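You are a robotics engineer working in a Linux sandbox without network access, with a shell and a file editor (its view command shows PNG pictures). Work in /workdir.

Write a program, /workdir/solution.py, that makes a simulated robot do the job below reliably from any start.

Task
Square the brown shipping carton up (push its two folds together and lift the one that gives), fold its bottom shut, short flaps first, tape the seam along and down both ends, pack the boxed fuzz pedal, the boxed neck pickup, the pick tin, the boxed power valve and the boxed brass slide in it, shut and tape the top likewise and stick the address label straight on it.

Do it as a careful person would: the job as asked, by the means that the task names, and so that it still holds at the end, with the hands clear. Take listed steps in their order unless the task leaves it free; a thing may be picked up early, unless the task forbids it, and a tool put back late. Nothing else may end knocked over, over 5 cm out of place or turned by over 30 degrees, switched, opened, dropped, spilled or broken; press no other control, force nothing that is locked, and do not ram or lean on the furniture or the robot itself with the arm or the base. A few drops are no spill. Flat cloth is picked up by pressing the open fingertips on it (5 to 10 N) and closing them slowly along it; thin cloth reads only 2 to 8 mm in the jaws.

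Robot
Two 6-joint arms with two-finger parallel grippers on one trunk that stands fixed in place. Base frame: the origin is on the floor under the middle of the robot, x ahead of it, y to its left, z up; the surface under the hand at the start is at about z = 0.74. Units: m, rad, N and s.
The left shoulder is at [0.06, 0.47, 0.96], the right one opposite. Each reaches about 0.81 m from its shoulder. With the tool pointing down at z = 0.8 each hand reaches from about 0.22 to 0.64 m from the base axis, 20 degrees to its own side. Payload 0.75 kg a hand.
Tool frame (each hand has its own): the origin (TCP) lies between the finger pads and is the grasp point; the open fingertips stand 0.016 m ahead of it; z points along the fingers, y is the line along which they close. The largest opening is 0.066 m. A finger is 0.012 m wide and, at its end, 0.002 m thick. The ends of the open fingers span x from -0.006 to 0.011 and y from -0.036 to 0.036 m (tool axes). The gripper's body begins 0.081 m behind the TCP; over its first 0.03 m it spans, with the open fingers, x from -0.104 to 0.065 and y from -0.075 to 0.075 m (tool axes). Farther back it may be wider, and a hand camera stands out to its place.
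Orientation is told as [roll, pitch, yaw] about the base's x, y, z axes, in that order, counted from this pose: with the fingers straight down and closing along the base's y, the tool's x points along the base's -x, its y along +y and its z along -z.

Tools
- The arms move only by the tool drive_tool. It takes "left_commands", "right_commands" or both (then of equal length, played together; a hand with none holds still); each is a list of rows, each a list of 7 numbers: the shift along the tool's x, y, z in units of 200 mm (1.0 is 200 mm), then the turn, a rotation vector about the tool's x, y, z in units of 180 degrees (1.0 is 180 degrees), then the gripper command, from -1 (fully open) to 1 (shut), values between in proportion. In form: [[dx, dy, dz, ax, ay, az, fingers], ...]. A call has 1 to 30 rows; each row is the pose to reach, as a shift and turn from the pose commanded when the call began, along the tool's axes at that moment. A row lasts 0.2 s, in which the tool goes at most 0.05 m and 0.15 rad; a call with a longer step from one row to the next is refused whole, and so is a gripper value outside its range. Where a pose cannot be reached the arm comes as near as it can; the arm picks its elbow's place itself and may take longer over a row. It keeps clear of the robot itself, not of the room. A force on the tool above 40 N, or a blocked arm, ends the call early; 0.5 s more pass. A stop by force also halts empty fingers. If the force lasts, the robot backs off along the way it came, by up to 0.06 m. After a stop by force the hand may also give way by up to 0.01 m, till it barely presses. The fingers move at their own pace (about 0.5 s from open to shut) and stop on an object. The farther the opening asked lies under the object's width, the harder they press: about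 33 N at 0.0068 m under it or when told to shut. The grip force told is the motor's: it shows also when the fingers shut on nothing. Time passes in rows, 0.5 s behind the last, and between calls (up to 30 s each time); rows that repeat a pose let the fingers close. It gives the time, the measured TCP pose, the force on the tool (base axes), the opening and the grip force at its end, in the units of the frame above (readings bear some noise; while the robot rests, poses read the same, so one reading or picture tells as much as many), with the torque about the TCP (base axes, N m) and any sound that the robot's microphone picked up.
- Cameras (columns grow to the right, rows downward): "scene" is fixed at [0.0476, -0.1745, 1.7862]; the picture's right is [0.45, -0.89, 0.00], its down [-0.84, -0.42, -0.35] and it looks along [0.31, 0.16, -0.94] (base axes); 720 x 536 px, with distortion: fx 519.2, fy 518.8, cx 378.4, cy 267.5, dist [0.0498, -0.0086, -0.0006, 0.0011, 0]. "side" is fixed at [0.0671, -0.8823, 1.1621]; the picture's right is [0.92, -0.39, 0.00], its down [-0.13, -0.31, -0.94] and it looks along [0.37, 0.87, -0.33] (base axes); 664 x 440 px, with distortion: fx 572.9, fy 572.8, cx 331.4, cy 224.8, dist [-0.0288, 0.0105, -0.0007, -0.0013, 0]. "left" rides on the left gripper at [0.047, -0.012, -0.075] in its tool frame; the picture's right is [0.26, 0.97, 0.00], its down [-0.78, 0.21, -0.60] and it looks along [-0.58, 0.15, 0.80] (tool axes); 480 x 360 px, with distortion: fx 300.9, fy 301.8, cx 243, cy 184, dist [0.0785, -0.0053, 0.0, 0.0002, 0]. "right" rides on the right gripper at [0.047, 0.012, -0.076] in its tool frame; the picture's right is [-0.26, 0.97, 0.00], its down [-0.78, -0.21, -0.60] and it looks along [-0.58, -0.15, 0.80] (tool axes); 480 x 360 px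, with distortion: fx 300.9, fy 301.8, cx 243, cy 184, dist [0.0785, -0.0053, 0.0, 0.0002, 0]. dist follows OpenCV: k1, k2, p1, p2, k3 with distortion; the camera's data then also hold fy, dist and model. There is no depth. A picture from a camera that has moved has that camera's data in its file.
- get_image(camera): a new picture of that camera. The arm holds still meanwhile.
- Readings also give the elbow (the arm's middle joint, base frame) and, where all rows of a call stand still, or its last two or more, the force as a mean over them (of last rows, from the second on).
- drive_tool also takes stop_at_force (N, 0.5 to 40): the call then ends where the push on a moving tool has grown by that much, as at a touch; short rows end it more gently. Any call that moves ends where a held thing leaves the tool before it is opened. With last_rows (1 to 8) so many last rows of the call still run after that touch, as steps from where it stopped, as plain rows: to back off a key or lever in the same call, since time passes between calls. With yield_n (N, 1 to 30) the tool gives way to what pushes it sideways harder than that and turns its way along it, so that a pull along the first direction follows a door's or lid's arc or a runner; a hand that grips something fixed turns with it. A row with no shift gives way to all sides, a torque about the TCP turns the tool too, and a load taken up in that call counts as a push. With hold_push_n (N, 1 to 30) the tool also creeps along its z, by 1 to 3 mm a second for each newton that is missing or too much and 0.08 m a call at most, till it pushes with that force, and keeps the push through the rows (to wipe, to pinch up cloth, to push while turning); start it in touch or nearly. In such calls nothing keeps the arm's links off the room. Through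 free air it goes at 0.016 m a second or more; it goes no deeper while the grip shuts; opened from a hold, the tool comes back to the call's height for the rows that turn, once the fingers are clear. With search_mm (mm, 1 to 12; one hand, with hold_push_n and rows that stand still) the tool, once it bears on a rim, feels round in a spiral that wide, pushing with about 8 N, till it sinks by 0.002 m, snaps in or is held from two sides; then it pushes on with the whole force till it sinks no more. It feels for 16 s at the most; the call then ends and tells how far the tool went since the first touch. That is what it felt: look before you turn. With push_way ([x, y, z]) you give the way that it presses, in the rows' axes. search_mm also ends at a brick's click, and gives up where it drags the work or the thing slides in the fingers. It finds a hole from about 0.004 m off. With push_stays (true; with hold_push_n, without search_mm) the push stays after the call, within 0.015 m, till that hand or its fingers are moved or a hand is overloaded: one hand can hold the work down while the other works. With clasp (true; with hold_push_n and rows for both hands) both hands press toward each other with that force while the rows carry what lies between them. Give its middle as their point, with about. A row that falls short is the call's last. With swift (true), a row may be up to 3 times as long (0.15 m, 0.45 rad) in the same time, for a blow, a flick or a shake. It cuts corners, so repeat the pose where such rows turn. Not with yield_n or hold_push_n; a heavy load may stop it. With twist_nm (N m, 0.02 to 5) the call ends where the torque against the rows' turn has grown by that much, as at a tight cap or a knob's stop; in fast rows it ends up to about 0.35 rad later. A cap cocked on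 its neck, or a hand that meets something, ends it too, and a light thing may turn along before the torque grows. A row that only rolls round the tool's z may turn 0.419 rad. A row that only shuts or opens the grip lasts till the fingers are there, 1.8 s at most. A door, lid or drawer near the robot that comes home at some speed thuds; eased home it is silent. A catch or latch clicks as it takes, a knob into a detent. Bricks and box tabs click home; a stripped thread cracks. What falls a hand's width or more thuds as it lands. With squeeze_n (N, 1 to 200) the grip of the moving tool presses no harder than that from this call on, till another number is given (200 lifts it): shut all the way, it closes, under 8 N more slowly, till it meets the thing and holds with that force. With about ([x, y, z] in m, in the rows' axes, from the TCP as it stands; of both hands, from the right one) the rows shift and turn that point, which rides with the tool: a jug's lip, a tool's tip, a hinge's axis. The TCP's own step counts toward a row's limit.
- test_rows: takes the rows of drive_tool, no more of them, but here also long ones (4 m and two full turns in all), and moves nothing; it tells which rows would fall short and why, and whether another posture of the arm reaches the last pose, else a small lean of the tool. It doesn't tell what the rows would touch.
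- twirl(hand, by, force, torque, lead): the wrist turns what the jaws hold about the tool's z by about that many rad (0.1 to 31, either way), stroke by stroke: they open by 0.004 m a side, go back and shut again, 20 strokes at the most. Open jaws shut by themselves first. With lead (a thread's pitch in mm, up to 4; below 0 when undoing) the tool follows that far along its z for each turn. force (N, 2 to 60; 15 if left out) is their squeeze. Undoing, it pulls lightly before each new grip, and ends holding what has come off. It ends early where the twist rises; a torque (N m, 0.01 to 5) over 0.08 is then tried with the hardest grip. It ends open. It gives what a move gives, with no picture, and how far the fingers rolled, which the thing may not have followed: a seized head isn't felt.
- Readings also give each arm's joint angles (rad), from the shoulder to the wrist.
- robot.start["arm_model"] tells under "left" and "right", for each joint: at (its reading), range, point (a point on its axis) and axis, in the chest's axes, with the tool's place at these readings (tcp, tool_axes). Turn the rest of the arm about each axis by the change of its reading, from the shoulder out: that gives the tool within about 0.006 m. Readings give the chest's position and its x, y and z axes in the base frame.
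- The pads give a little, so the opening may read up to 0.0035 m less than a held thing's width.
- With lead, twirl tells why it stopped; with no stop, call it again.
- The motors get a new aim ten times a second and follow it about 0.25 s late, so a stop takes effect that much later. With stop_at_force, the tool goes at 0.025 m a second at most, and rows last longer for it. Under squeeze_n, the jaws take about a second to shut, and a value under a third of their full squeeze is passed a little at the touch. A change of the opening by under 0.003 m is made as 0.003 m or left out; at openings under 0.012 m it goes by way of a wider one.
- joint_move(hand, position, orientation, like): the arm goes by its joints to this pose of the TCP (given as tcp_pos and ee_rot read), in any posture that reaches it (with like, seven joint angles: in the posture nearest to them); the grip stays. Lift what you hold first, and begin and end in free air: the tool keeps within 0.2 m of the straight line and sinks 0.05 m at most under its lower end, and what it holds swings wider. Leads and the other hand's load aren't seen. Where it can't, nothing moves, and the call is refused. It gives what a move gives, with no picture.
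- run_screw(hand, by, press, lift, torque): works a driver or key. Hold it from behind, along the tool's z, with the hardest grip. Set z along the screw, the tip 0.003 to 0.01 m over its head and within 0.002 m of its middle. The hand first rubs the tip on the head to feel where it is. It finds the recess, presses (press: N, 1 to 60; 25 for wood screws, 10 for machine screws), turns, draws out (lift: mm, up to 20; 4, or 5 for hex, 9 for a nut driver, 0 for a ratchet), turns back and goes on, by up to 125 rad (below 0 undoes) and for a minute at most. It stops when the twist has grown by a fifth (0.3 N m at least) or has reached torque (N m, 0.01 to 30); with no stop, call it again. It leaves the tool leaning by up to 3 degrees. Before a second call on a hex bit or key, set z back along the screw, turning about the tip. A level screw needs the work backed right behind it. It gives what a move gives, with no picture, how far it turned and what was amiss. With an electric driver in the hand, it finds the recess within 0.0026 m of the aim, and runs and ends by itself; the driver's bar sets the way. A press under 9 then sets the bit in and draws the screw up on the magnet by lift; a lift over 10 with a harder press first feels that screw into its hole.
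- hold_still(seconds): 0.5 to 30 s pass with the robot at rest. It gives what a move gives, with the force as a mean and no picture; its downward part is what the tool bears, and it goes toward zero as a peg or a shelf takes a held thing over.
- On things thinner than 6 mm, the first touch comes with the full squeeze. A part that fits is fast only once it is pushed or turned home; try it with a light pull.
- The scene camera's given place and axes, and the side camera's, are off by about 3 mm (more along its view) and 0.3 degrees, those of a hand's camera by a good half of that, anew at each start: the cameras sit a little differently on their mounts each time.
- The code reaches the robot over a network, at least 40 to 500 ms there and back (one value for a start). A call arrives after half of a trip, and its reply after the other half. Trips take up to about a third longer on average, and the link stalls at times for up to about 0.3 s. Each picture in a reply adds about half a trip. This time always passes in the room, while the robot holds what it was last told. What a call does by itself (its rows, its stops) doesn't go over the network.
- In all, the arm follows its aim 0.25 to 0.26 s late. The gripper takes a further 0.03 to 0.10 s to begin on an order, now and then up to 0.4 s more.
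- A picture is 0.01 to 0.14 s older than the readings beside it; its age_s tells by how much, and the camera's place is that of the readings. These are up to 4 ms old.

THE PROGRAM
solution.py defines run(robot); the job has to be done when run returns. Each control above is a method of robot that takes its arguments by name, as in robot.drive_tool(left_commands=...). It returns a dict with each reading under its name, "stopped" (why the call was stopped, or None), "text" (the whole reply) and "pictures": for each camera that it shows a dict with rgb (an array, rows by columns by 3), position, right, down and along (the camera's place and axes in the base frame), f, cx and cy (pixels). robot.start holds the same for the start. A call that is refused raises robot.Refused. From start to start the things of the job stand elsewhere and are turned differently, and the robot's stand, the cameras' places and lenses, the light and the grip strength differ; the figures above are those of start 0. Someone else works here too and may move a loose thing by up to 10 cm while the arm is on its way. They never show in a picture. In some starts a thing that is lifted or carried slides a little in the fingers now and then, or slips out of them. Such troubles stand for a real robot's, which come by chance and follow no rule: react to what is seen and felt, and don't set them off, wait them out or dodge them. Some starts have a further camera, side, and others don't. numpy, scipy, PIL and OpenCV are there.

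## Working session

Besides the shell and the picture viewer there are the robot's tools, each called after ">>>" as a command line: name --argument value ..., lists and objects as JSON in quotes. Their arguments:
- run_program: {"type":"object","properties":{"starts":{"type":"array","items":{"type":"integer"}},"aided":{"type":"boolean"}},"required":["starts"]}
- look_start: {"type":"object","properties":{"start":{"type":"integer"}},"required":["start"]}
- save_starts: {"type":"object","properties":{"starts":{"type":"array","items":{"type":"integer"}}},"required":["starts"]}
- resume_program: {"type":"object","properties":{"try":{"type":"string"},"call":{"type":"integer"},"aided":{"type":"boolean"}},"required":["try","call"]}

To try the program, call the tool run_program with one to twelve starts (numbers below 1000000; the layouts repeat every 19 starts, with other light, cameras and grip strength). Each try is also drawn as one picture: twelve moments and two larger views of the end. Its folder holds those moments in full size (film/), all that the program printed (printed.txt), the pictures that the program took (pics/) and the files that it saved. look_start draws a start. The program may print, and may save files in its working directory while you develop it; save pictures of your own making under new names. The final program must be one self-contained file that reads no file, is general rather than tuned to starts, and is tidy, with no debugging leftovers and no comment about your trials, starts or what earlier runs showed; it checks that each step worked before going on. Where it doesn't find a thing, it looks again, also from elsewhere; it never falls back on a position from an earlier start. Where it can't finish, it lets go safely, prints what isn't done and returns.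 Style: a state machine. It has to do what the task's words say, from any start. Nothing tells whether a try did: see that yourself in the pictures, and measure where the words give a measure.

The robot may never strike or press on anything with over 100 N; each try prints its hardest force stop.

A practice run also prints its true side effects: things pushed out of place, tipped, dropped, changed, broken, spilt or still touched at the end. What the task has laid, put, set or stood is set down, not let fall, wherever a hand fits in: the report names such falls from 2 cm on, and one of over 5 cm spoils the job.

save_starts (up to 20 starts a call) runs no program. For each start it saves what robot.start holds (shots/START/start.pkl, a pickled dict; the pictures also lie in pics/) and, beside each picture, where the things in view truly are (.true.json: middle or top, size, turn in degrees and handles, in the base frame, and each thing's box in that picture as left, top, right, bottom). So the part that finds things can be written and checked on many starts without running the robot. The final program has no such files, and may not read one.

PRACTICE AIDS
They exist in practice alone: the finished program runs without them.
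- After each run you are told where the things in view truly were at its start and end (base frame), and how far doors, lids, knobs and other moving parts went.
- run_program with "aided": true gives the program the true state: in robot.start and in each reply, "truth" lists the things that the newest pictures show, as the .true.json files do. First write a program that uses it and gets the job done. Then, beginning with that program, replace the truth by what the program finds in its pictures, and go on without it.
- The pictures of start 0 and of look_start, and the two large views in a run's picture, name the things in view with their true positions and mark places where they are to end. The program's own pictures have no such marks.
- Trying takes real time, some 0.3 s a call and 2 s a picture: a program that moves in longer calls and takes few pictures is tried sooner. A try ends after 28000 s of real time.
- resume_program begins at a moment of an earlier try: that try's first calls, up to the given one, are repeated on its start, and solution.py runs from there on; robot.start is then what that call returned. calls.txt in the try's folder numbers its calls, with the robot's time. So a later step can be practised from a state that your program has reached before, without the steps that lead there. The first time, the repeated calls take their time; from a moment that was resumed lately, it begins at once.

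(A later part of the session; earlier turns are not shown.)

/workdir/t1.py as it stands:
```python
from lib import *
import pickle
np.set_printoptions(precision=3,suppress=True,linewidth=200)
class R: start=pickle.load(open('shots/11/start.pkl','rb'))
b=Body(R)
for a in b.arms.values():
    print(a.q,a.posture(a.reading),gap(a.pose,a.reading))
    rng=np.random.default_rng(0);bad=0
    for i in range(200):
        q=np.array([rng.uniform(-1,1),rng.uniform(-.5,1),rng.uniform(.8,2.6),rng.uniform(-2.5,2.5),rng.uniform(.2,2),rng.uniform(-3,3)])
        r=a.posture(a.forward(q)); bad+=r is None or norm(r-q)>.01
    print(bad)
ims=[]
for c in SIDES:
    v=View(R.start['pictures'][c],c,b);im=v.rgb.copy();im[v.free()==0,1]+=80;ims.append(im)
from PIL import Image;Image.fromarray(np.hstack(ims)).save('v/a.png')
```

```bash
cd /workdir && ls && ls runs | tail -5
```

```text
an1.py
an2.py
an3.py
an4.py
build.py
cal1.pkl
cal11.pkl
crop.py
dry.py
exp
f2.pkl
kin.py
last.sh
lib.py
mont.py
off.py
pics
runs
s1.pkl
shots
solution.py
src
start0
t1.pkl
t1.py
t2.py
t3.py
t4.py
tools.py
v
036_start11
037_start11
038_start11
039_start11
040_start11
```

```bash
cd /workdir && cat src/a_geom.py src/b_arm.py
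```

```text
import itertools
import re

import cv2
import numpy as np
from scipy.ndimage import map_coordinates
from scipy.optimize import least_squares
from scipy.spatial.transform import Rotation

TABLE = 0.74
X, Y, Z = np.eye(3)
DEG = np.pi / 180
SIDES = ("left", "right")


class Trouble(Exception):
    """A step did not work out."""


# ---------------------------------------------------------------- geometry

def vec(*values):
    return np.array(values, float)


def unit(v):
    return np.asarray(v, float) / np.linalg.norm(v, axis=-1, keepdims=True)


def norm(v):
    return float(np.linalg.norm(v))


def wrap(angle, period=2 * np.pi):
    return (angle + period / 2) % period - period / 2


def rot(v):
    angle = norm(v)
    if angle < 1e-12:
        return np.eye(3)
    x, y, z = np.asarray(v) / angle
    k = np.array([[0, -z, y], [z, 0, -x], [-y, x, 0]])
    return np.eye(3) + np.sin(angle) * k + (1 - np.cos(angle)) * k @ k


def rotvec(matrix):
    return Rotation.from_matrix(matrix).as_rotvec()


def frame(origin=(0, 0, 0), axes=np.eye(3)):
    pose = np.eye(4)
    pose[:3, :3], pose[:3, 3] = axes, origin
    return pose


def flat_frame(x, y, z, yaw):
    return frame((x, y, z), rot(Z * yaw))


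def yaw_of(pose):
    return np.arctan2(pose[1, 0], pose[0, 0])


def inv(pose):
    return frame(-pose[:3, :3].T @ pose[:3, 3], pose[:3, :3].T)


def apply(pose, points):
    return np.asarray(points, float) @ pose[:3, :3].T + pose[:3, 3]


def shifted(pose, by):
    return frame(by) @ pose


def turned(pose, by, about):
    return frame(about - rot(by) @ about, rot(by)) @ pose


def blend(a, b, t):
    turn = rotvec(b[:3, :3] @ a[:3, :3].T)
    return frame(a[:3, 3] + t * (b[:3, 3] - a[:3, 3]), rot(turn * t) @ a[:3, :3])


def gap(a, b):
    """Distance and angle between two poses."""
    return norm(a[:3, 3] - b[:3, 3]), norm(rotvec(a[:3, :3].T @ b[:3, :3]))


def tool(point, along, closing, ahead=0.0):
    """The tool pose that has the place `ahead` of the TCP at `point`."""
    z = unit(along)
    y = unit(closing - z * np.dot(closing, z))
    return frame(point - z * ahead, np.column_stack([np.cross(y, z), y, z]))


# ---------------------------------------------------------------- arms

JOINTS = [0, 1, 3, 4, 5, 6]
TIP = 0.016
OPENING = 0.066
REACH = 0.578
STIFFNESS = vec(80, 215, 215, 62, 250, 14)


def camera_pose(picture):
    axes = np.column_stack([picture["right"], picture["down"], picture["along"]])
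    return frame(picture["position"], Rotation.from_matrix(axes).as_matrix())


class Arm:
    """Kinematics of one arm, with the correction from its readings to its true pose."""

    def __init__(self, start, side):
        model = start["arm_model"][side]
        chest = np.array(start["chest position"])
        self.side = side
        self.sign = 1 if side == "left" else -1
        self.home = np.array(model["at"])[JOINTS]
        self.limits = np.array(model["range"])[JOINTS]
        self.points = np.array(model["point"])[JOINTS] + chest
        self.axes = unit(np.array(model["axis"])[JOINTS])
        axes = Rotation.from_matrix(np.array(model["tool_axes"]).T).as_matrix()
        self.tcp = frame(np.array(model["tcp"]) + chest, axes)
        self.offset = np.zeros(6)
        self.mount = np.eye(4)
        self.grip = -1.0
        self.read(start)
        self.resync()
        self.camera = inv(self.reading) @ camera_pose(start["pictures"][side])

    def read(self, reply):
        turn = Rotation.from_euler("xyz", reply[self.side + "_ee_rot"]).as_matrix()
        self.reading = frame(reply[self.side + "_tcp_pos"], turn @ np.diag([-1.0, 1, -1]))
        self.q = self.solve(self.reading, np.array(reply[self.side + "_joint angles"])[JOINTS])[0]
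        self.force = np.array(reply[self.side + "_ft_force"])
        self.opening = reply[self.side + "_finger_gap"]

    def resync(self):
        self.command, self.aim_q = self.reading.copy(), self.q + self.offset
        self.rubbing, self.push = np.zeros(6), np.zeros(3)

    def ordered(self, q, rubbing, push):
        """The pose to order so that the soft, rubbing joints come to q with the fingertips pushing."""
        now, places, axes = self.chain(q - self.offset)
        radius = norm(((now[:3, 3] + places[4]) / 2 - self.points[1])[:2])
        trail = rubbing * vec(0.0045, 0.024 * radius, 0.007, 0.003, 0.003, 0.006)
        return self.forward(q - self.offset + trail + np.cross(axes, apply(now, Z * TIP) - places) @ push / STIFFNESS)

    def learn(self, share):
        """In free air, what is left between aim and pose is an error in the tracked command."""
        miss = self.reading @ inv(self.forward(self.aim_q - self.offset))
        self.command = blend(self.command, miss @ self.command, share)

    def chain(self, q):
        """Tool pose, joint places and joint axes at the angles q."""
        turn, shift, places, axes = np.eye(3), np.zeros(3), [], []
        for point, axis, angle in zip(self.points, self.axes, q - self.home):
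            places.append(turn @ point + shift)
            axes.append(turn @ axis)
            step = rot(axes[-1] * angle)
            turn, shift = step @ turn, step @ (shift - places[-1]) + places[-1]
        return frame(shift, turn) @ self.tcp, np.array(places), np.array(axes)

    def forward(self, q):
        return self.chain(q)[0]

    def solve(self, pose, q):
        """The joint angles near q for a tool pose, and the error that is left."""
        for _ in range(40):
            now, places, axes = self.chain(q)
            error = np.r_[pose[:3, 3] - now[:3, 3], 0.2 * rotvec(pose[:3, :3] @ now[:3, :3].T)]
            if norm(error) < 2e-5:
                break
            jac = np.vstack([np.cross(axes, now[:3, 3] - places).T, 0.2 * axes.T])
            step = np.linalg.solve(jac.T @ jac + 1e-5 * np.eye(6), jac.T @ error)
            q = q + step * min(1, 0.4 / np.abs(step).max())
        return q, norm(error)

    def slack(self, q):
        """How far (rad) a posture is from the joints' ends and from a stretched elbow."""
        q = q - self.offset
        stretch = 6 * (REACH - norm(self.chain(q)[1][4] - self.points[1]))
        return min((q - self.limits[:, 0]).min() - 0.04, (self.limits[:, 1] - q).min() - 0.04, stretch)

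    def posture(self, pose, wrist_bend=1):
        """The elbow-up posture for a tool pose, with the wrist bent down (1) or up (-1)."""
        wrist = apply(pose, (0, 0, -0.2)) - self.points[1]
        heading = np.arctan2(wrist[1], wrist[0]) * self.axes[0, 2]
        distance = min(norm(wrist), 0.6)
        half = np.arccos(distance / 0.606)
        rise = np.arctan2(wrist[2], norm(wrist[:2]))
        q = vec(heading, 1.374 - rise - half, 2 * half + 0.197, 0, 0, 0)
        now, _, axes = self.chain(q)
        forearm = now[:3, 2]
        bend = wrist_bend * np.cross(forearm, pose[:3, 2])
        q[4] = wrist_bend * np.arctan2(norm(bend), forearm @ pose[:3, 2])
        q[3] = np.arctan2(axes[3] @ np.cross(axes[4], bend), axes[4] @ bend)
        now, _, axes = self.chain(q)
        q[5] = np.arctan2(axes[5] @ np.cross(now[:3, 1], pose[:3, 1]), now[:3, 1] @ pose[:3, 1])
        q, error = self.solve(pose, q)
        return q if error < 1e-3 else None

    @property
    def pose(self):
        return self.forward(self.q + self.offset)

    @property
    def aim(self):
        return self.forward(self.aim_q)


def grip_for(opening):
    return float(np.clip(1 - 2 * opening / OPENING, -1, 1))


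class Body:
    """Moves both arms along paths given in true poses, and takes pictures."""

    def __init__(self, robot):
        self.robot = robot
        self.left, self.right = (Arm(robot.start, side) for side in SIDES)
        self.arms = {"left": self.left, "right": self.right}
        self.scene_fix = np.eye(4)
        self.reply = robot.start

    def take(self, reply):
        self.reply = reply
        for arm in self.arms.values():
            arm.read(reply)
        return reply

    def play(self, tracks, free=False, pushes=None, holding=False, **options):
        """Runs one list of (joint angles, grip) per arm. Returns why it stopped, or None."""
        count = max(len(track) for track in tracks.values())
        plans = {}
        for side, track in tracks.items():
            arm = self.arms[side]
            q, rubbing, plans[side] = arm.aim_q, arm.rubbing, []
            ramp = np.zeros((count, 3))
            if pushes and side in pushes:
                ramp = np.linspace(arm.push, pushes[side], count + 1)[1:]
            for (goal, grip), push in zip(track + track[-1:] * count, ramp):
                q, rubbing = goal, np.clip(rubbing + (goal - q) / 0.001, -1, 1)
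                plans[side].append((arm.ordered(q, rubbing, push), grip, q, rubbing, push))
        k = 0
        while k < len(plans[side]):
            before = {s: plan[k - 1][0] if k else self.arms[s].command for s, plan in plans.items()}
            if any(d > 0.049 or a > 0.147 for d, a in (gap(before[s], plans[s][k][0]) for s in plans)):
                for side, plan in plans.items():
                    plan.insert(k, (blend(before[side], plan[k][0], 0.5), *plan[k][1:]))
            else:
                k += 1
        first = 0
        while first < k:
            rows = {}
            for side, plan in plans.items():
                arm, part = self.arms[side], plan[first:first + 30]
                steps = [(inv(arm.command) @ pose, grip) for pose, grip, *_ in part]
                rows[side + "_commands"] = [
                    [float(v) for v in (*(step[:3, 3] / 0.2), *(rotvec(step[:3, :3]) / np.pi), grip)]
                    for step, grip in steps]
                arm.command, arm.grip, arm.aim_q, arm.rubbing, arm.push = part[-1]
            reply = self.take(self.robot.drive_tool(**rows, **options))
            short = [key for key in reply if "out of reach" in key or "short" in key]
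            for side in plans:
                if reply["stopped"] or any(side in key for key in short):
                    self.arms[side].resync()
            let_go = re.search(r"row (\d+).*held thing left", reply["stopped"] or "")
            if let_go and not holding:
                first += int(let_go[1]) - 1
                rest = {side: [(q, grip) for _, grip, q, *_ in plan[first:]] for side, plan in plans.items()}
                return self.play(rest, free, pushes, **options)
            if reply["stopped"] or short:
                return reply["stopped"] or short[0]
            first += 30
        if free:
            for side in plans:
                self.arms[side].learn(0.6)
        return None

    def settle(self, within=0.001, tries=3, sides=SIDES):
        """Brings hands in free air closer to their aims."""
        for _ in range(tries):
            tracks = {}
            for side in sides:
                arm = self.arms[side]
                if norm(apply(arm.pose, Z * TIP) - apply(arm.aim, Z * TIP)) > within:
                    tracks[side] = [(arm.aim_q, arm.grip)]
                    arm.aim_q = arm.q + arm.offset
            if tracks:
                self.play(tracks, free=True)

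    def line(self, left=None, right=None, speed=0.15, grips=None, rows=1, **options):
        """Takes the hands in step through poses, on straight lines."""
        paths = {side: [self.arms[side].aim] + (path if isinstance(path, list) else [path])
                 for side, path in zip(SIDES, (left, right)) if path is not None}
        legs = max(len(path) for path in paths.values()) - 1
        paths = {s: p + p[-1:] * (legs + 1 - len(p)) for s, p in paths.items()}
        lengths = [max(max(d / (0.2 * speed), a / min(0.13, speed), 1e-6)
                       for d, a in (gap(p[k], p[k + 1]) for p in paths.values())) for k in range(legs)]
        marks = np.r_[0, np.cumsum(lengths)]
        times = np.interp(np.linspace(0, marks[-1], max(rows, int(marks[-1]) + 1) + 1)[1:], marks, np.arange(legs + 1))
        tracks = {}
        for side, path in paths.items():
            arm = self.arms[side]
            q, tracks[side] = arm.aim_q, []
            for t in times:
                k = min(int(t), legs - 1)
                q, error = arm.solve(blend(path[k], path[k + 1], t - k), q)
                if error > 1e-3 or arm.slack(q) < -0.035:
                    raise Trouble(f"the {side} hand cannot reach along its way")
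                tracks[side].append((q, (grips or {}).get(side, arm.grip)))
        return self.play(tracks, **options)

    def swing(self, left=None, right=None, grips=None):
        """Takes the hands through poses in free air, by their joints."""
        tracks = {}
        for side, path in zip(SIDES, (left, right)):
            if path is None:
                continue
            arm = self.arms[side]
            q, tracks[side] = arm.aim_q, []
            for pose in path if isinstance(path, list) else [path]:
                goal = pose if pose.ndim == 1 else arm.posture(pose)
                if goal is None or arm.slack(goal) < -0.035:
                    raise Trouble(f"the {side} hand cannot reach its goal")
                fine = [arm.forward(q + (goal - q) * t) for t in np.linspace(0, 1, 21)]
                size = np.array([gap(a, b) for a, b in zip(fine, fine[1:])]) / (0.046, 0.138)
                count = int(max(20 * size.max(), np.abs(goal - q).max() / 0.2)) + 1
                tracks[side] += [(q + (goal - q) * (k + 1) / count, (grips or {}).get(side, arm.grip))
                                 for k in range(count)]
                q = goal
        return self.play(tracks, free=True)

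    def fingers(self, rows=1, **openings):
        """Sets the openings of the hands named, where they stand."""
        options = {"squeeze_n": openings.pop("squeeze")} if "squeeze" in openings else {}
        return self.play({side: [(self.arms[side].aim_q, grip_for(opening))] * rows
                          for side, opening in openings.items()}, **options)

    def look(self, camera):
        return View(self.robot.get_image(camera=camera)["pictures"][camera], camera, self)
```

```bash
cd /workdir && cat src/c_view.py src/d_calib.py exp/dbg.py exp/k.py
```

```text
# ---------------------------------------------------------------- cameras

class View:
    """A picture with its camera's calibrated pose."""

    def __init__(self, picture, camera, body):
        self.camera = camera
        self.rgb = np.ascontiguousarray(picture["rgb"])
        self.focal = vec(picture["f"], picture.get("fy", picture["f"]))
        self.centre = vec(picture["cx"], picture["cy"])
        self.dist = np.array(picture.get("dist", np.zeros(5)), float)
        self.given = camera_pose(picture)
        if camera in SIDES:
            arm = body.arms[camera]
            self.on_tool, self.opening = arm.camera, arm.opening
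            self.q = arm.solve(self.given @ inv(arm.camera), arm.q)[0]
        self.place(body)

    def place(self, body):
        if self.camera in SIDES:
            arm = body.arms[self.camera]
            self.pose = arm.forward(self.q + arm.offset) @ self.on_tool @ arm.mount
        else:
            self.pose = self.given @ body.scene_fix if self.camera == "scene" else self.given

    def project(self, points):
        local = apply(inv(self.pose), points)
        depth = np.maximum(local[..., 2], 1e-3)
        x, y = np.clip(local[..., 0] / depth, -2, 2), np.clip(local[..., 1] / depth, -2, 2)
        k1, k2, p1, p2, _ = self.dist
        r = x * x + y * y
        scale = 1 + k1 * r + k2 * r * r
        bent = np.stack([x * scale + 2 * p1 * x * y + p2 * (r + 2 * x * x),
                         y * scale + p1 * (r + 2 * y * y) + 2 * p2 * x * y], -1)
        return bent * self.focal + self.centre

    def local_rays(self, pixels):
        plain = ((np.asarray(pixels, float) - self.centre) / self.focal).reshape(-1, 1, 2)
        plain = cv2.undistortPoints(plain, np.eye(3), self.dist).reshape(-1, 2)
        return unit(np.c_[plain, np.ones(len(plain))])

    def on_level(self, pixels, height):
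        rays = self.local_rays(pixels) @ self.pose[:3, :3].T
        return self.pose[:3, 3] + rays * (height - self.pose[2, 3]) / rays[:, 2:]

    def inside(self, pixels, margin=2):
        size = np.array(self.rgb.shape[1::-1])
        return ((pixels >= margin) & (pixels <= size - 1 - margin)).all(-1)

    def free(self):
        """Mask of the pixels that the hand's own fingers leave free."""
        mask = np.full(self.rgb.shape[:2], 255, np.uint8)
        if self.camera in SIDES:
            to_base = self.pose @ inv(self.on_tool)
            for sign in (1, -1):
                outline = [(x, sign * (self.opening / 2 + y), z)
                           for z, xs, ys in ((0.017, (-0.005, 0.01), (-0.001, 0.004)),
                                             (-0.01, (-0.013, 0.018), (0, 0.012)),
                                             (-0.05, (-0.026, 0.03), (0.002, 0.025)))
                           for x in xs for y in ys]
                hull = cv2.convexHull(self.project(apply(to_base, outline)).astype(np.int32))
                cv2.fillConvexPoly(mask, hull, 0)
            mask = cv2.erode(mask, np.ones((11, 11), np.uint8))
        return mask

    def sample(self, points, image=None):
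        """The picture's values at a grid of points."""
        pixels = self.project(points).astype(np.float32)
        return cv2.remap(self.rgb if image is None else image, pixels[..., 0], pixels[..., 1], cv2.INTER_LINEAR)


def level_grid(xs, ys, height):
    x, y = np.meshgrid(xs, ys, indexing="ij")
    return np.stack([x, y, np.full_like(x, height)], -1)


# ---------------------------------------------------------------- calibration

def features(view):
    """SIFT rays and descriptors, of the picture itself and of its view from straight above."""
    grey = cv2.createCLAHE(2.0, (4, 4)).apply(cv2.cvtColor(view.rgb, cv2.COLOR_RGB2GRAY))
    sift = cv2.SIFT_create(700, contrastThreshold=0.025, enable_precise_upscale=True)
    grid = level_grid(np.arange(0.15, 0.85, 0.0012), np.arange(-0.65, 0.7, 0.0012), TABLE + 0.03)
    mask = cv2.erode(view.sample(grid, view.free()), np.ones((5, 5), np.uint8))
    found = []
    for image, free, rectified in ((grey, view.free(), False), (view.sample(grid, grey), mask, True)):
        keys, descriptors = sift.detectAndCompute(image, free)
        if len(keys) < 2:
            found.append((np.zeros((0, 3)), np.zeros((0, 128), np.float32)))
            continue
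        pixels = np.array([key.pt for key in keys])
        if rectified:
            pixels = view.project(grid[0, 0] + 0.0012 * np.c_[pixels[:, ::-1], np.zeros(len(keys))])
        found.append((view.local_rays(pixels), np.sqrt(descriptors / descriptors.sum(1, keepdims=True))))
    return found


def crossing(origin_a, ray_a, origin_b, ray_b):
    """Where two rays pass each other, how far they miss, and their lengths up to there."""
    normal, base = np.cross(ray_a, ray_b), origin_b - origin_a
    square = np.maximum((normal ** 2).sum(-1), 1e-6)
    far_a = (np.cross(base, ray_b) * normal).sum(-1) / square
    far_b = (np.cross(base, ray_a) * normal).sum(-1) / square
    point = (origin_a + ray_a * far_a[:, None] + origin_b + ray_b * far_b[:, None]) / 2
    return point, (base * normal).sum(-1) / np.sqrt(square), far_a, far_b


def match_views(views):
    """Pairs of rays from two views that show the same spot of the bench."""
    found = [features(view) for view in views]
    pairs = []
    for (i, a), (j, b) in itertools.combinations(enumerate(views), 2):
        for (rays_a, desc_a), (rays_b, desc_b) in zip(found[i], found[j]):
            if min(len(rays_a), len(rays_b)) < 2:
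                continue
            distance = np.sqrt(np.maximum(2 - 2 * desc_a @ desc_b.T, 0))
            two = np.partition(distance, 1, axis=1)[:, :2]
            best = distance.argmin(1)
            keep = (two[:, 0] < 0.82 * two[:, 1]) & (distance.argmin(0)[best] == np.arange(len(best)))
            ra, rb = rays_a[keep], rays_b[best[keep]]
            wa, wb = ra @ a.pose[:3, :3].T, rb @ b.pose[:3, :3].T
            point, miss, far_a, far_b = crossing(a.pose[:3, 3], wa, b.pose[:3, 3], wb)
            good = ((np.abs(miss) < 0.06) & (np.minimum(far_a, far_b) > 0.1) & ((wa * wb).sum(1) < 0.99)
                    & (np.abs(point - (0.5, 0, 0.85)) < (0.4, 0.8, 0.22)).all(1))
            pairs += [(i, j, *u, *v) for u, v in zip(ra[good][:40], rb[good][:40])]
    return np.array(pairs).reshape(-1, 8)


def nudge(values):
    return frame(values[:3], rot(values[3:]))


def calibrate(body, views):
    """Finds the joints' zero errors and the cameras' mounting errors from overlapping pictures."""
    pairs = match_views(views)
    first, second = pairs[:, 0].astype(int), pairs[:, 1].astype(int)
    per_arm = [1.8 * DEG] * 6 + [0.0012] * 3 + [0.2 * DEG] * 3
    spread = np.array(per_arm * 2 + [0.0025, 0.0025, 0.004] + [0.3 * DEG] * 3)

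    def misses(scaled):
        values = scaled * spread
        for arm, own in zip(body.arms.values(), (values[:12], values[12:24])):
            arm.offset, arm.mount = own[:6], nudge(own[6:])
        body.scene_fix = nudge(values[24:])
        for view in views:
            view.place(body)
        poses = np.array([view.pose for view in views])
        a, b = poses[first], poses[second]
        _, miss, far_a, far_b = crossing(a[:, :3, 3], np.einsum("nij,nj->ni", a[:, :3, :3], pairs[:, 2:5]),
                                         b[:, :3, 3], np.einsum("nij,nj->ni", b[:, :3, :3], pairs[:, 5:]))
        return miss / np.hypot(np.clip(far_a, 0.2, 0.6), np.clip(far_b, 0.2, 0.6))

    before = {side: arm.offset.copy() for side, arm in body.arms.items()}
    scaled = np.zeros(len(spread))
    for scale in (0.03, 0.015, 0.008, 0.004, 0.003, 0.003):
        weight = 0.35 / scale / np.sqrt(1 + (misses(scaled) / scale) ** 4)
        scaled = least_squares(lambda s: np.r_[weight * misses(s), s], scaled, max_nfev=3, diff_step=1e-4).x
    agreed = np.abs(misses(scaled)) < 0.006
    for side, arm in body.arms.items():
        arm.aim_q = arm.aim_q + arm.offset - before[side]
    cameras = np.array([view.camera for view in views])
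    return {name: int((agreed & ((cameras[first] == name) | (cameras[second] == name))).sum())
            for name in (*SIDES, "scene")}

import pickle,base64,zlib
STATE=None
np.set_printoptions(precision=3,suppress=True,linewidth=200)
def truth(r):
    t=r.get('truth',[]); t=t['things'] if isinstance(t,dict) else t
    return {o['name'].replace('brown shipping carton','c'):o for o in t}
def show(b,tag=''):
    print(tag,'t',b.reply['time_s'],b.reply['stopped'] or '',[k for k in b.reply if 'reach' in k or 'sound' in k or 'short' in k] or '',b.reply.get('sound',''))
    for a in b.arms.values(): print('    ',a.side,'tip',apply(a.pose,(0,0,TIP)),'lag',((a.aim[:3,3]-a.pose[:3,3])*1e3).round(1),'F',a.force,'gap',a.opening,'q',a.q.round(2))
def angles(b,tag=''):
    T=truth(b.reply);T.update(truth(getattr(b,"seen",{})))
    print('   ',tag,' '.join('%s=%.0f'%(k[2:].replace(' flap','').replace(' bottom','B').replace(' top','T').replace(' wall','W'),o['now']) for k,o in sorted(T.items()) if 'now' in o and abs(o['now'])>.6), '|',*[(T[k].get('centre'),T[k].get('yaw'),T[k].get('tilt')) for k in('c',) if k in T])
def save_state(b,name,extra=None):
    d={s:{k:getattr(a,k) for k in vars(a)} for s,a in b.arms.items()};d['scene_fix']=b.scene_fix;d['extra']=extra
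    pickle.dump(d,open(name+'.pkl','wb'));print('STATE',name,'t',b.reply['time_s'])
def load_state(robot):
    d=pickle.loads(zlib.decompress(base64.b64decode(STATE)))
    b=Body.__new__(Body);b.robot=robot;b.arms={}
    for s in SIDES:
        a=Arm.__new__(Arm);vars(a).update(d[s]);b.arms[s]=a;setattr(b,s,a)
    b.scene_fix=d['scene_fix'];b.take(robot.start);return b,d['extra']
_look=Body.look
def _l(self,camera):
    r=self.robot.get_image(camera=camera); self.seen=r
    return View(r['pictures'][camera],camera,self)
Body.look=_l

def cal11(b):
    for a,o in zip(b.arms.values(),([-0.01683, 0.00358, -0.00159, 0.05259, -0.00779, 0.0649],[-0.00156, 0.00447, -0.00142, -0.00363, 0.00589, -0.00877])):
        a.offset=np.array(o);a.resync()
def wrows(a,shifts,g=1):
    R=a.pose[:3,:3]
    return [[*map(float,R.T@np.array(s,float)/.2),0,0,0,g] for s in shifts]
def brief(b,tag=''):
    print(tag,'t',b.reply['time_s'],(b.reply['stopped'] or '')[:70],b.reply.get('sound',''),*['| %s tip %s F %s'%(a.side[0],apply(a.pose,(0,0,TIP)),a.force) for a in b.arms.values()])

def settle(b,n=3,tol=.0008,axes=(1,1,1),**goals):
    for k in range(n):
        errs={s:(g[:3,3]-b.arms[s].pose[:3,3])*axes for s,g in goals.items()}
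        if max(norm(e) for e in errs.values())<tol: break
        b.line(**{s:shifted(b.arms[s].aim,e*(norm(e)>=tol)) for s,e in errs.items()})
def tip(a): return apply(a.pose,Z*TIP)
def peek(b,t='',cam='side'): brief(b,t);b.look(cam);angles(b)
_take=Body.take
def _t(self,reply):
    _take(self,reply)
    for k,v in reply.items():
        if not k.startswith(('left_','right_','chest','time_s','text','truth','pictures','stops so far','arm_model','left joints','right joints')) and k!='stopped' and v: print('  !',reply.get('time_s'),k,':',str(v)[:260])
    return reply
Body.take=_t
def probe(b,side,pose,via=()):
    a=b.arms[side];rows=[]
    for P in (*via,pose):
        q=a.posture(P)
        if q is None: return 'no ik'
        s=inv(a.command)@a.forward(q-a.offset);rows.append([*map(float,s[:3,3]/.2),*map(float,rotvec(s[:3,:3])/np.pi),a.grip])
    return b.robot.test_rows(**{side+'_commands':rows})['text']
def leaning(toward,lean,closing):
    return tool(vec(0,0,0),-Z*np.cos(lean)-toward*np.sin(lean),closing,TIP)
def touching(P,point,normal,g=0):
    half=vec(.006,.002+g/2,0)
    return shifted(P,point-apply(P,Z*TIP)+normal*(np.abs(normal@P[:3,:3])@half))
def on_flap(P,hinge,out,phi,r,lift=0):
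    n=out*np.cos(phi)+Z*np.sin(phi)
    return touching(P,hinge+r*(Z*np.cos(phi)-out*np.sin(phi))+n*(.002+lift),n)
def both(b,*P,**k): return b.line([p[0] for p in P],[p[1] for p in P],**k)
def true_stand(b,rim):
    T=truth(b.robot.get_image(camera='scene'));T.update(truth(b.robot.get_image(camera='side')))
    c=T['c'];yaw=c['yaw']*DEG;w=[o['now'] for k,o in T.items() if k in('c left wall','c right wall')];rack=(w[0]-90)*DEG if w else 0
    n=rot(Z*yaw)@vec(-np.sin(-rack),np.cos(rack),0)*1;p=np.array(c['centre'])+.072*rot(Z*yaw)@vec(np.sin(rack),np.cos(rack),0)
    return flat_frame(p[0],p[1],rim,yaw+np.pi/2-rack/2*0)
```

```bash
cd /workdir && cat exp/t6.py | tail -n +1 | head -220; echo ------; cat exp/t1.py; echo -----; cat dry.py build.py off.py
```

```text
def leaning(toward,lean,closing):
    return tool(vec(0,0,0),-Z*np.cos(lean)-toward*np.sin(lean),closing,TIP)
def touching(P,point,normal,g=0):
    half=vec(.006,.002+g/2,0)
    return shifted(P,point-apply(P,Z*TIP)+normal*(np.abs(normal@P[:3,:3])@half))
def on_flap(P,hinge,out,phi,r,lift=0):
    n=out*np.cos(phi)+Z*np.sin(phi)
    return touching(P,hinge+r*(Z*np.cos(phi)-out*np.sin(phi))+n*(.002+lift),n)
def both(b,*P,**k): return b.line([p[0] for p in P],[p[1] for p in P],**k)
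def true_stand(b,rim):
    T=truth(b.robot.get_image(camera='scene'));T.update(truth(b.robot.get_image(camera='side')))
    c=T['c'];yaw=c['yaw']*DEG;w=[o['now'] for k,o in T.items() if k in('c left wall','c right wall')];rack=(w[0]-90)*DEG if w else 0
    n=rot(Z*yaw)@vec(-np.sin(-rack),np.cos(rack),0)*1;p=np.array(c['centre'])+.072*rot(Z*yaw)@vec(np.sin(rack),np.cos(rack),0)
    return flat_frame(p[0],p[1],rim,yaw+np.pi/2-rack/2*0)
def run(robot):
    b,e=load_state(robot)
    S=true_stand(b,.912);f,a=S[:3,0],S[:3,1];print(S[:3,3],yaw_of(S)/DEG)
    def F(phi,lift=0,r=.045): return [on_flap(leaning(s*a,30*DEG,a),apply(S,(.003,s*.102,-.004)),s*a,phi*DEG,r,lift) for s in(1,-1)]
    b.line(shifted(b.left.aim,Z*.15+a*.05),shifted(b.right.aim,Z*.15-a*.05),free=True)
    b.swing(*[shifted(p,Z*.05) for p in F(0,.08)],grips=dict(left=1,right=1))
    both(b,F(0,.03),free=True);b.settle()
    if both(b,*[F(p) for p in range(0,113,14)],speed=.08): return
    peek(b,'112')
    b.line([F(90,.005)[0],F(50,.02)[0]],shifted(b.right.aim,f*.012),speed=.1,free=False)
    S=true_stand(b,.912);f,a=S[:3,0],S[:3,1];print(S[:3,3],yaw_of(S)/DEG)
    H=apply(S,(-.072,.064,0))
    def L(z,psi=0,back=0):
        P=touching(leaning(a,35*DEG,-f),H+Z*z,Z);return turned(P@frame((0,0,-back)),a*psi*DEG,H)
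    b.line(left=[shifted(b.left.aim,a*.05+Z*.04),shifted(L(.06),a*.07)],grips=dict(left=grip_for(.03)),free=True)
    b.line(left=L(.055),speed=.08,free=True);b.settle(sides=['left']);peek(b,'astride')
    b.line(left=L(-.007),speed=.06);peek(b,'down')
    b.line(left=[L(-.007,p) for p in(10,20,30)]+[L(-.004,45),L(0,56)],speed=.08,grips=dict(left=grip_for(.018)));peek(b,'tilted');save_state(b,'t6a')
    def A(phi,lift=0,r=.045,y=-.07): return on_flap(leaning(-a,35*DEG,a),apply(S,(-.072,y,0)),-f,phi*DEG,r,lift)
    b.line(right=[shifted(b.right.aim,Z*.06-a*.045),A(45,.03,.07,-.09),A(45,.015)],free=True);b.line(right=A(47),speed=.04);peek(b,'on')
    b.line(left=L(0,46,.085),speed=.08,grips=dict(left=grip_for(.025)));peek(b,'out')
    b.line(right=[A(p) for p in(60,75,90)],speed=.08);b.line(right=b.right.aim,rows=2,pushes=dict(right=-Z*8));peek(b,'A90')
    P=turned(leaning(a,35*DEG,a),-a*8*DEG,vec(0,0,0))
    def B(phi,lift=0,r=.045,y=.07): return on_flap(P,apply(S,(.072,y,0)),f,phi*DEG,r,lift)
    b.line(left=[B(0,-.03,.06,.15),B(0,.025,.05,.14),B(0,.02)],grips=dict(left=1),free=True);peek(b,'behind')
    b.line(left=[B(p) for p in range(0,91,15)],speed=.08);b.line(left=b.left.aim,rows=2,pushes=dict(left=-Z*6));peek(b,'B90')
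    save_state(b,'t6b')
    def D(yaw,z): return [touching(leaning(s*a,30*DEG,a),apply(S@flat_frame(0,0,0,yaw*DEG),(s*.027,s*.07,z)),Z) for s in(1,-1)]
    press=dict(left=-Z*6,right=-Z*6)
    both(b,*[D(t,.002) for t in np.linspace(0,66,7)],speed=.08,pushes=press);peek(b,'yawed')
    both(b,D(66,.07),speed=.08,free=True);peek(b,'off');save_state(b,'t6');peek(b,'','scene')
------
def prongs(c,a,w,beta,tilt=15*DEG):
    out=[]
    for s in(1,-1):
        P=tool(c+s*(w+.006*np.sin(tilt))*a,-s*a*np.cos(tilt)-Z*np.sin(tilt),np.cross(a,Z)*s,TIP)
        if P[2,0]>0: P=P@frame(axes=rot(Z*np.pi))
        out.append(turned(P,a*beta,c))
    return out
def run(robot):
    b,e=load_state(robot)
    a=rot(Z*2*DEG)@Y;f=np.cross(a,Z)
    c=vec(.399,-.051,.742+.1)-a*.019
    hi=prongs(c+Z*.1,a,.15,-45*DEG)
    up=prongs(c+Z*.2,a,.2,-45*DEG)
    b.line(right=tool(vec(.36,-.3,1.02),-Z,Y),left=tool(vec(.33,.25,1.02),-Z,Y),free=True)
    b.swing(*[arm.posture(p,-1) for arm,p in zip(b.arms.values(),up)],grips=dict(left=-1,right=-1));show(b,'flipped')
    b.line(*hi,free=True)
    b.line(*prongs(c,a,.125,-45*DEG),free=True);b.settle();peek(b,'pre')
    b.line(*prongs(c,a,.104,-45*DEG),speed=.03,pushes=dict(left=-a*2,right=a*2));peek(b,'touch')
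    F=dict(left=-a*6,right=a*6)
    b.line(*prongs(c,a,.104,-45*DEG),rows=3,pushes=F);peek(b,'clasp')
    def T(g,up=.015):
        g*=DEG;m=vec(.39,c[1],TABLE+.121*np.sin(g)+.074*np.cos(g)+up)
        return prongs(m+rot(a*g)@Z*.028,a,.104,g-45*DEG)
    for gs in((0,),(15,30,45),(60,75,90)):
        P=[T(g) for g in gs];b.line([p[0] for p in P],[p[1] for p in P],speed=.15,pushes=F);peek(b,gs)
    P=T(90,-.002);b.line(*P,speed=.04,pushes=F);peek(b,'down')
    b.line(shifted(P[0],a*.03),shifted(P[1],-a*.03),speed=.05,free=True);peek(b,'released');save_state(b,'t1');peek(b,'','scene')
-----
# dry.py [start] : run solution.py against an ideal kinematic robot (no contacts)
import pickle,sys,io,contextlib,traceback,os
import numpy as np
from scipy.spatial.transform import Rotation
ns={};exec(compile(open('solution.py').read(),'solution.py','exec'),ns)
st=pickle.load(open('shots/%s/start.pkl'%(sys.argv[1] if len(sys.argv)>1 else 11),'rb'))
class Fake:
    Refused=Exception
    def __init__(s):
        s.arms={k:ns['Arm'](st,k) for k in ns['SIDES']};s.t=0;s.g={k:.066 for k in s.arms};s.minq4=9;s.calls=0
        if ns.get('STATE'):
            import zlib,base64;d=pickle.loads(zlib.decompress(base64.b64decode(ns['STATE'])))
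            for k,a in s.arms.items(): a.q=d[k]['q'];s.g[k]=d[k]['opening']
        s.start={**st,**s.reply()}
    def reply(s):
        r={'stopped':None,'time_s':round(s.t,1),'text':''}
        for k,a in s.arms.items():
            P=a.forward(a.q);r[k+'_tcp_pos']=P[:3,3];r[k+'_ee_rot']=Rotation.from_matrix(P[:3,:3]@np.diag([-1.,1,-1])).as_euler('xyz')
            r[k+'_joint angles']=np.insert(a.q,2,0);r[k+'_ft_force']=np.zeros(3);r[k+'_finger_gap']=s.g[k];r[k+'_grasp_force']=0
        return r
    def drive_tool(s,left_commands=None,right_commands=None,**o):
        s.calls+=1
        for k,rows in(('left',left_commands),('right',right_commands)):
            if not rows: continue
            a=s.arms[k];P=a.forward(a.q);m=9;j=0
            for r in rows:
                q,e=a.solve(P@ns['frame'](np.array(r[:3])*.2,ns['rot'](np.array(r[3:6])*np.pi)),a.q);j=max(j,abs(q-a.q).max());a.q=q;s.g[k]=(1-r[6])*.033;m=min(m,abs(q[4]))
            if m<.25 or j>.5: print('call',s.calls,k,'near singular: q4 %.0f jump %.0f'%(m*57.3,j*57.3),(a.q*57.3).round(),file=sys.stderr)
            n=len(rows)
        s.t+=n*.2+.7;return s.reply()
    def get_image(s,camera): return {'pictures':{camera:st['pictures'].get(camera,st['pictures']['scene'])},'truth':[dict(name='brown shipping carton',**eval(os.environ.get('C','dict(centre=[.312,-.07,.861],yaw=-86)')))]}
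    def test_rows(s,**k): return {'text':''}
    def hold_still(s,seconds): return s.reply()
f=Fake();os.chdir('v')
try:
    with contextlib.redirect_stdout(io.StringIO()): ns['run'](f)
    print('dry ok: %.0f s, %d calls'%(f.t,f.calls))
except Exception:
    print(''.join(traceback.format_exc().splitlines(True)[-9:]));print({k:(a.q*57.3).round() for k,a in f.arms.items()})
import sys,glob,base64,zlib
# usage: build.py [exp.py [state.pkl]]
s=''.join(open(f).read() for f in sorted(glob.glob('src/*.py')))
open('lib.py','w').write(s)
if len(sys.argv)>1:
    s+='\n'+open('exp/dbg.py').read()
    if len(sys.argv)>2: s+='\nSTATE=%r\n'%base64.b64encode(zlib.compress(open(sys.argv[2],'rb').read()))
    s+='\n'+open(sys.argv[1]).read()
open('solution.py','w').write(s)
# offline kinematics helpers
import pickle
from lib import *
np.set_printoptions(precision=2,suppress=True,linewidth=200)
st=pickle.load(open('shots/11/start.pkl','rb'))
class R: start=st
b=Body(R)
def walk(side,poses,q=None,n=12,verbose=True):
    a=b.arms[side]; q=a.posture(poses[0]) if q is None else q; worst=9;out=[]
    for A,B in zip(poses,poses[1:]):
        jump=0;mq4=9
        for t in np.linspace(0,1,n+1)[1:]:
            q2,e=a.solve(blend(A,B,t),q);jump=max(jump,np.abs(q2-q).max());q=q2;worst=min(worst,a.slack(q) if e<1e-3 else -9);mq4=min(mq4,abs(q[4]))
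        if verbose: print('  ',side,(q/DEG).round(0),'slack %.2f jump %.0f minq4 %.0f'%(a.slack(q),jump/DEG,mq4/DEG),'wrist',a.chain(q)[1][4].round(3))
    return q,worst
```

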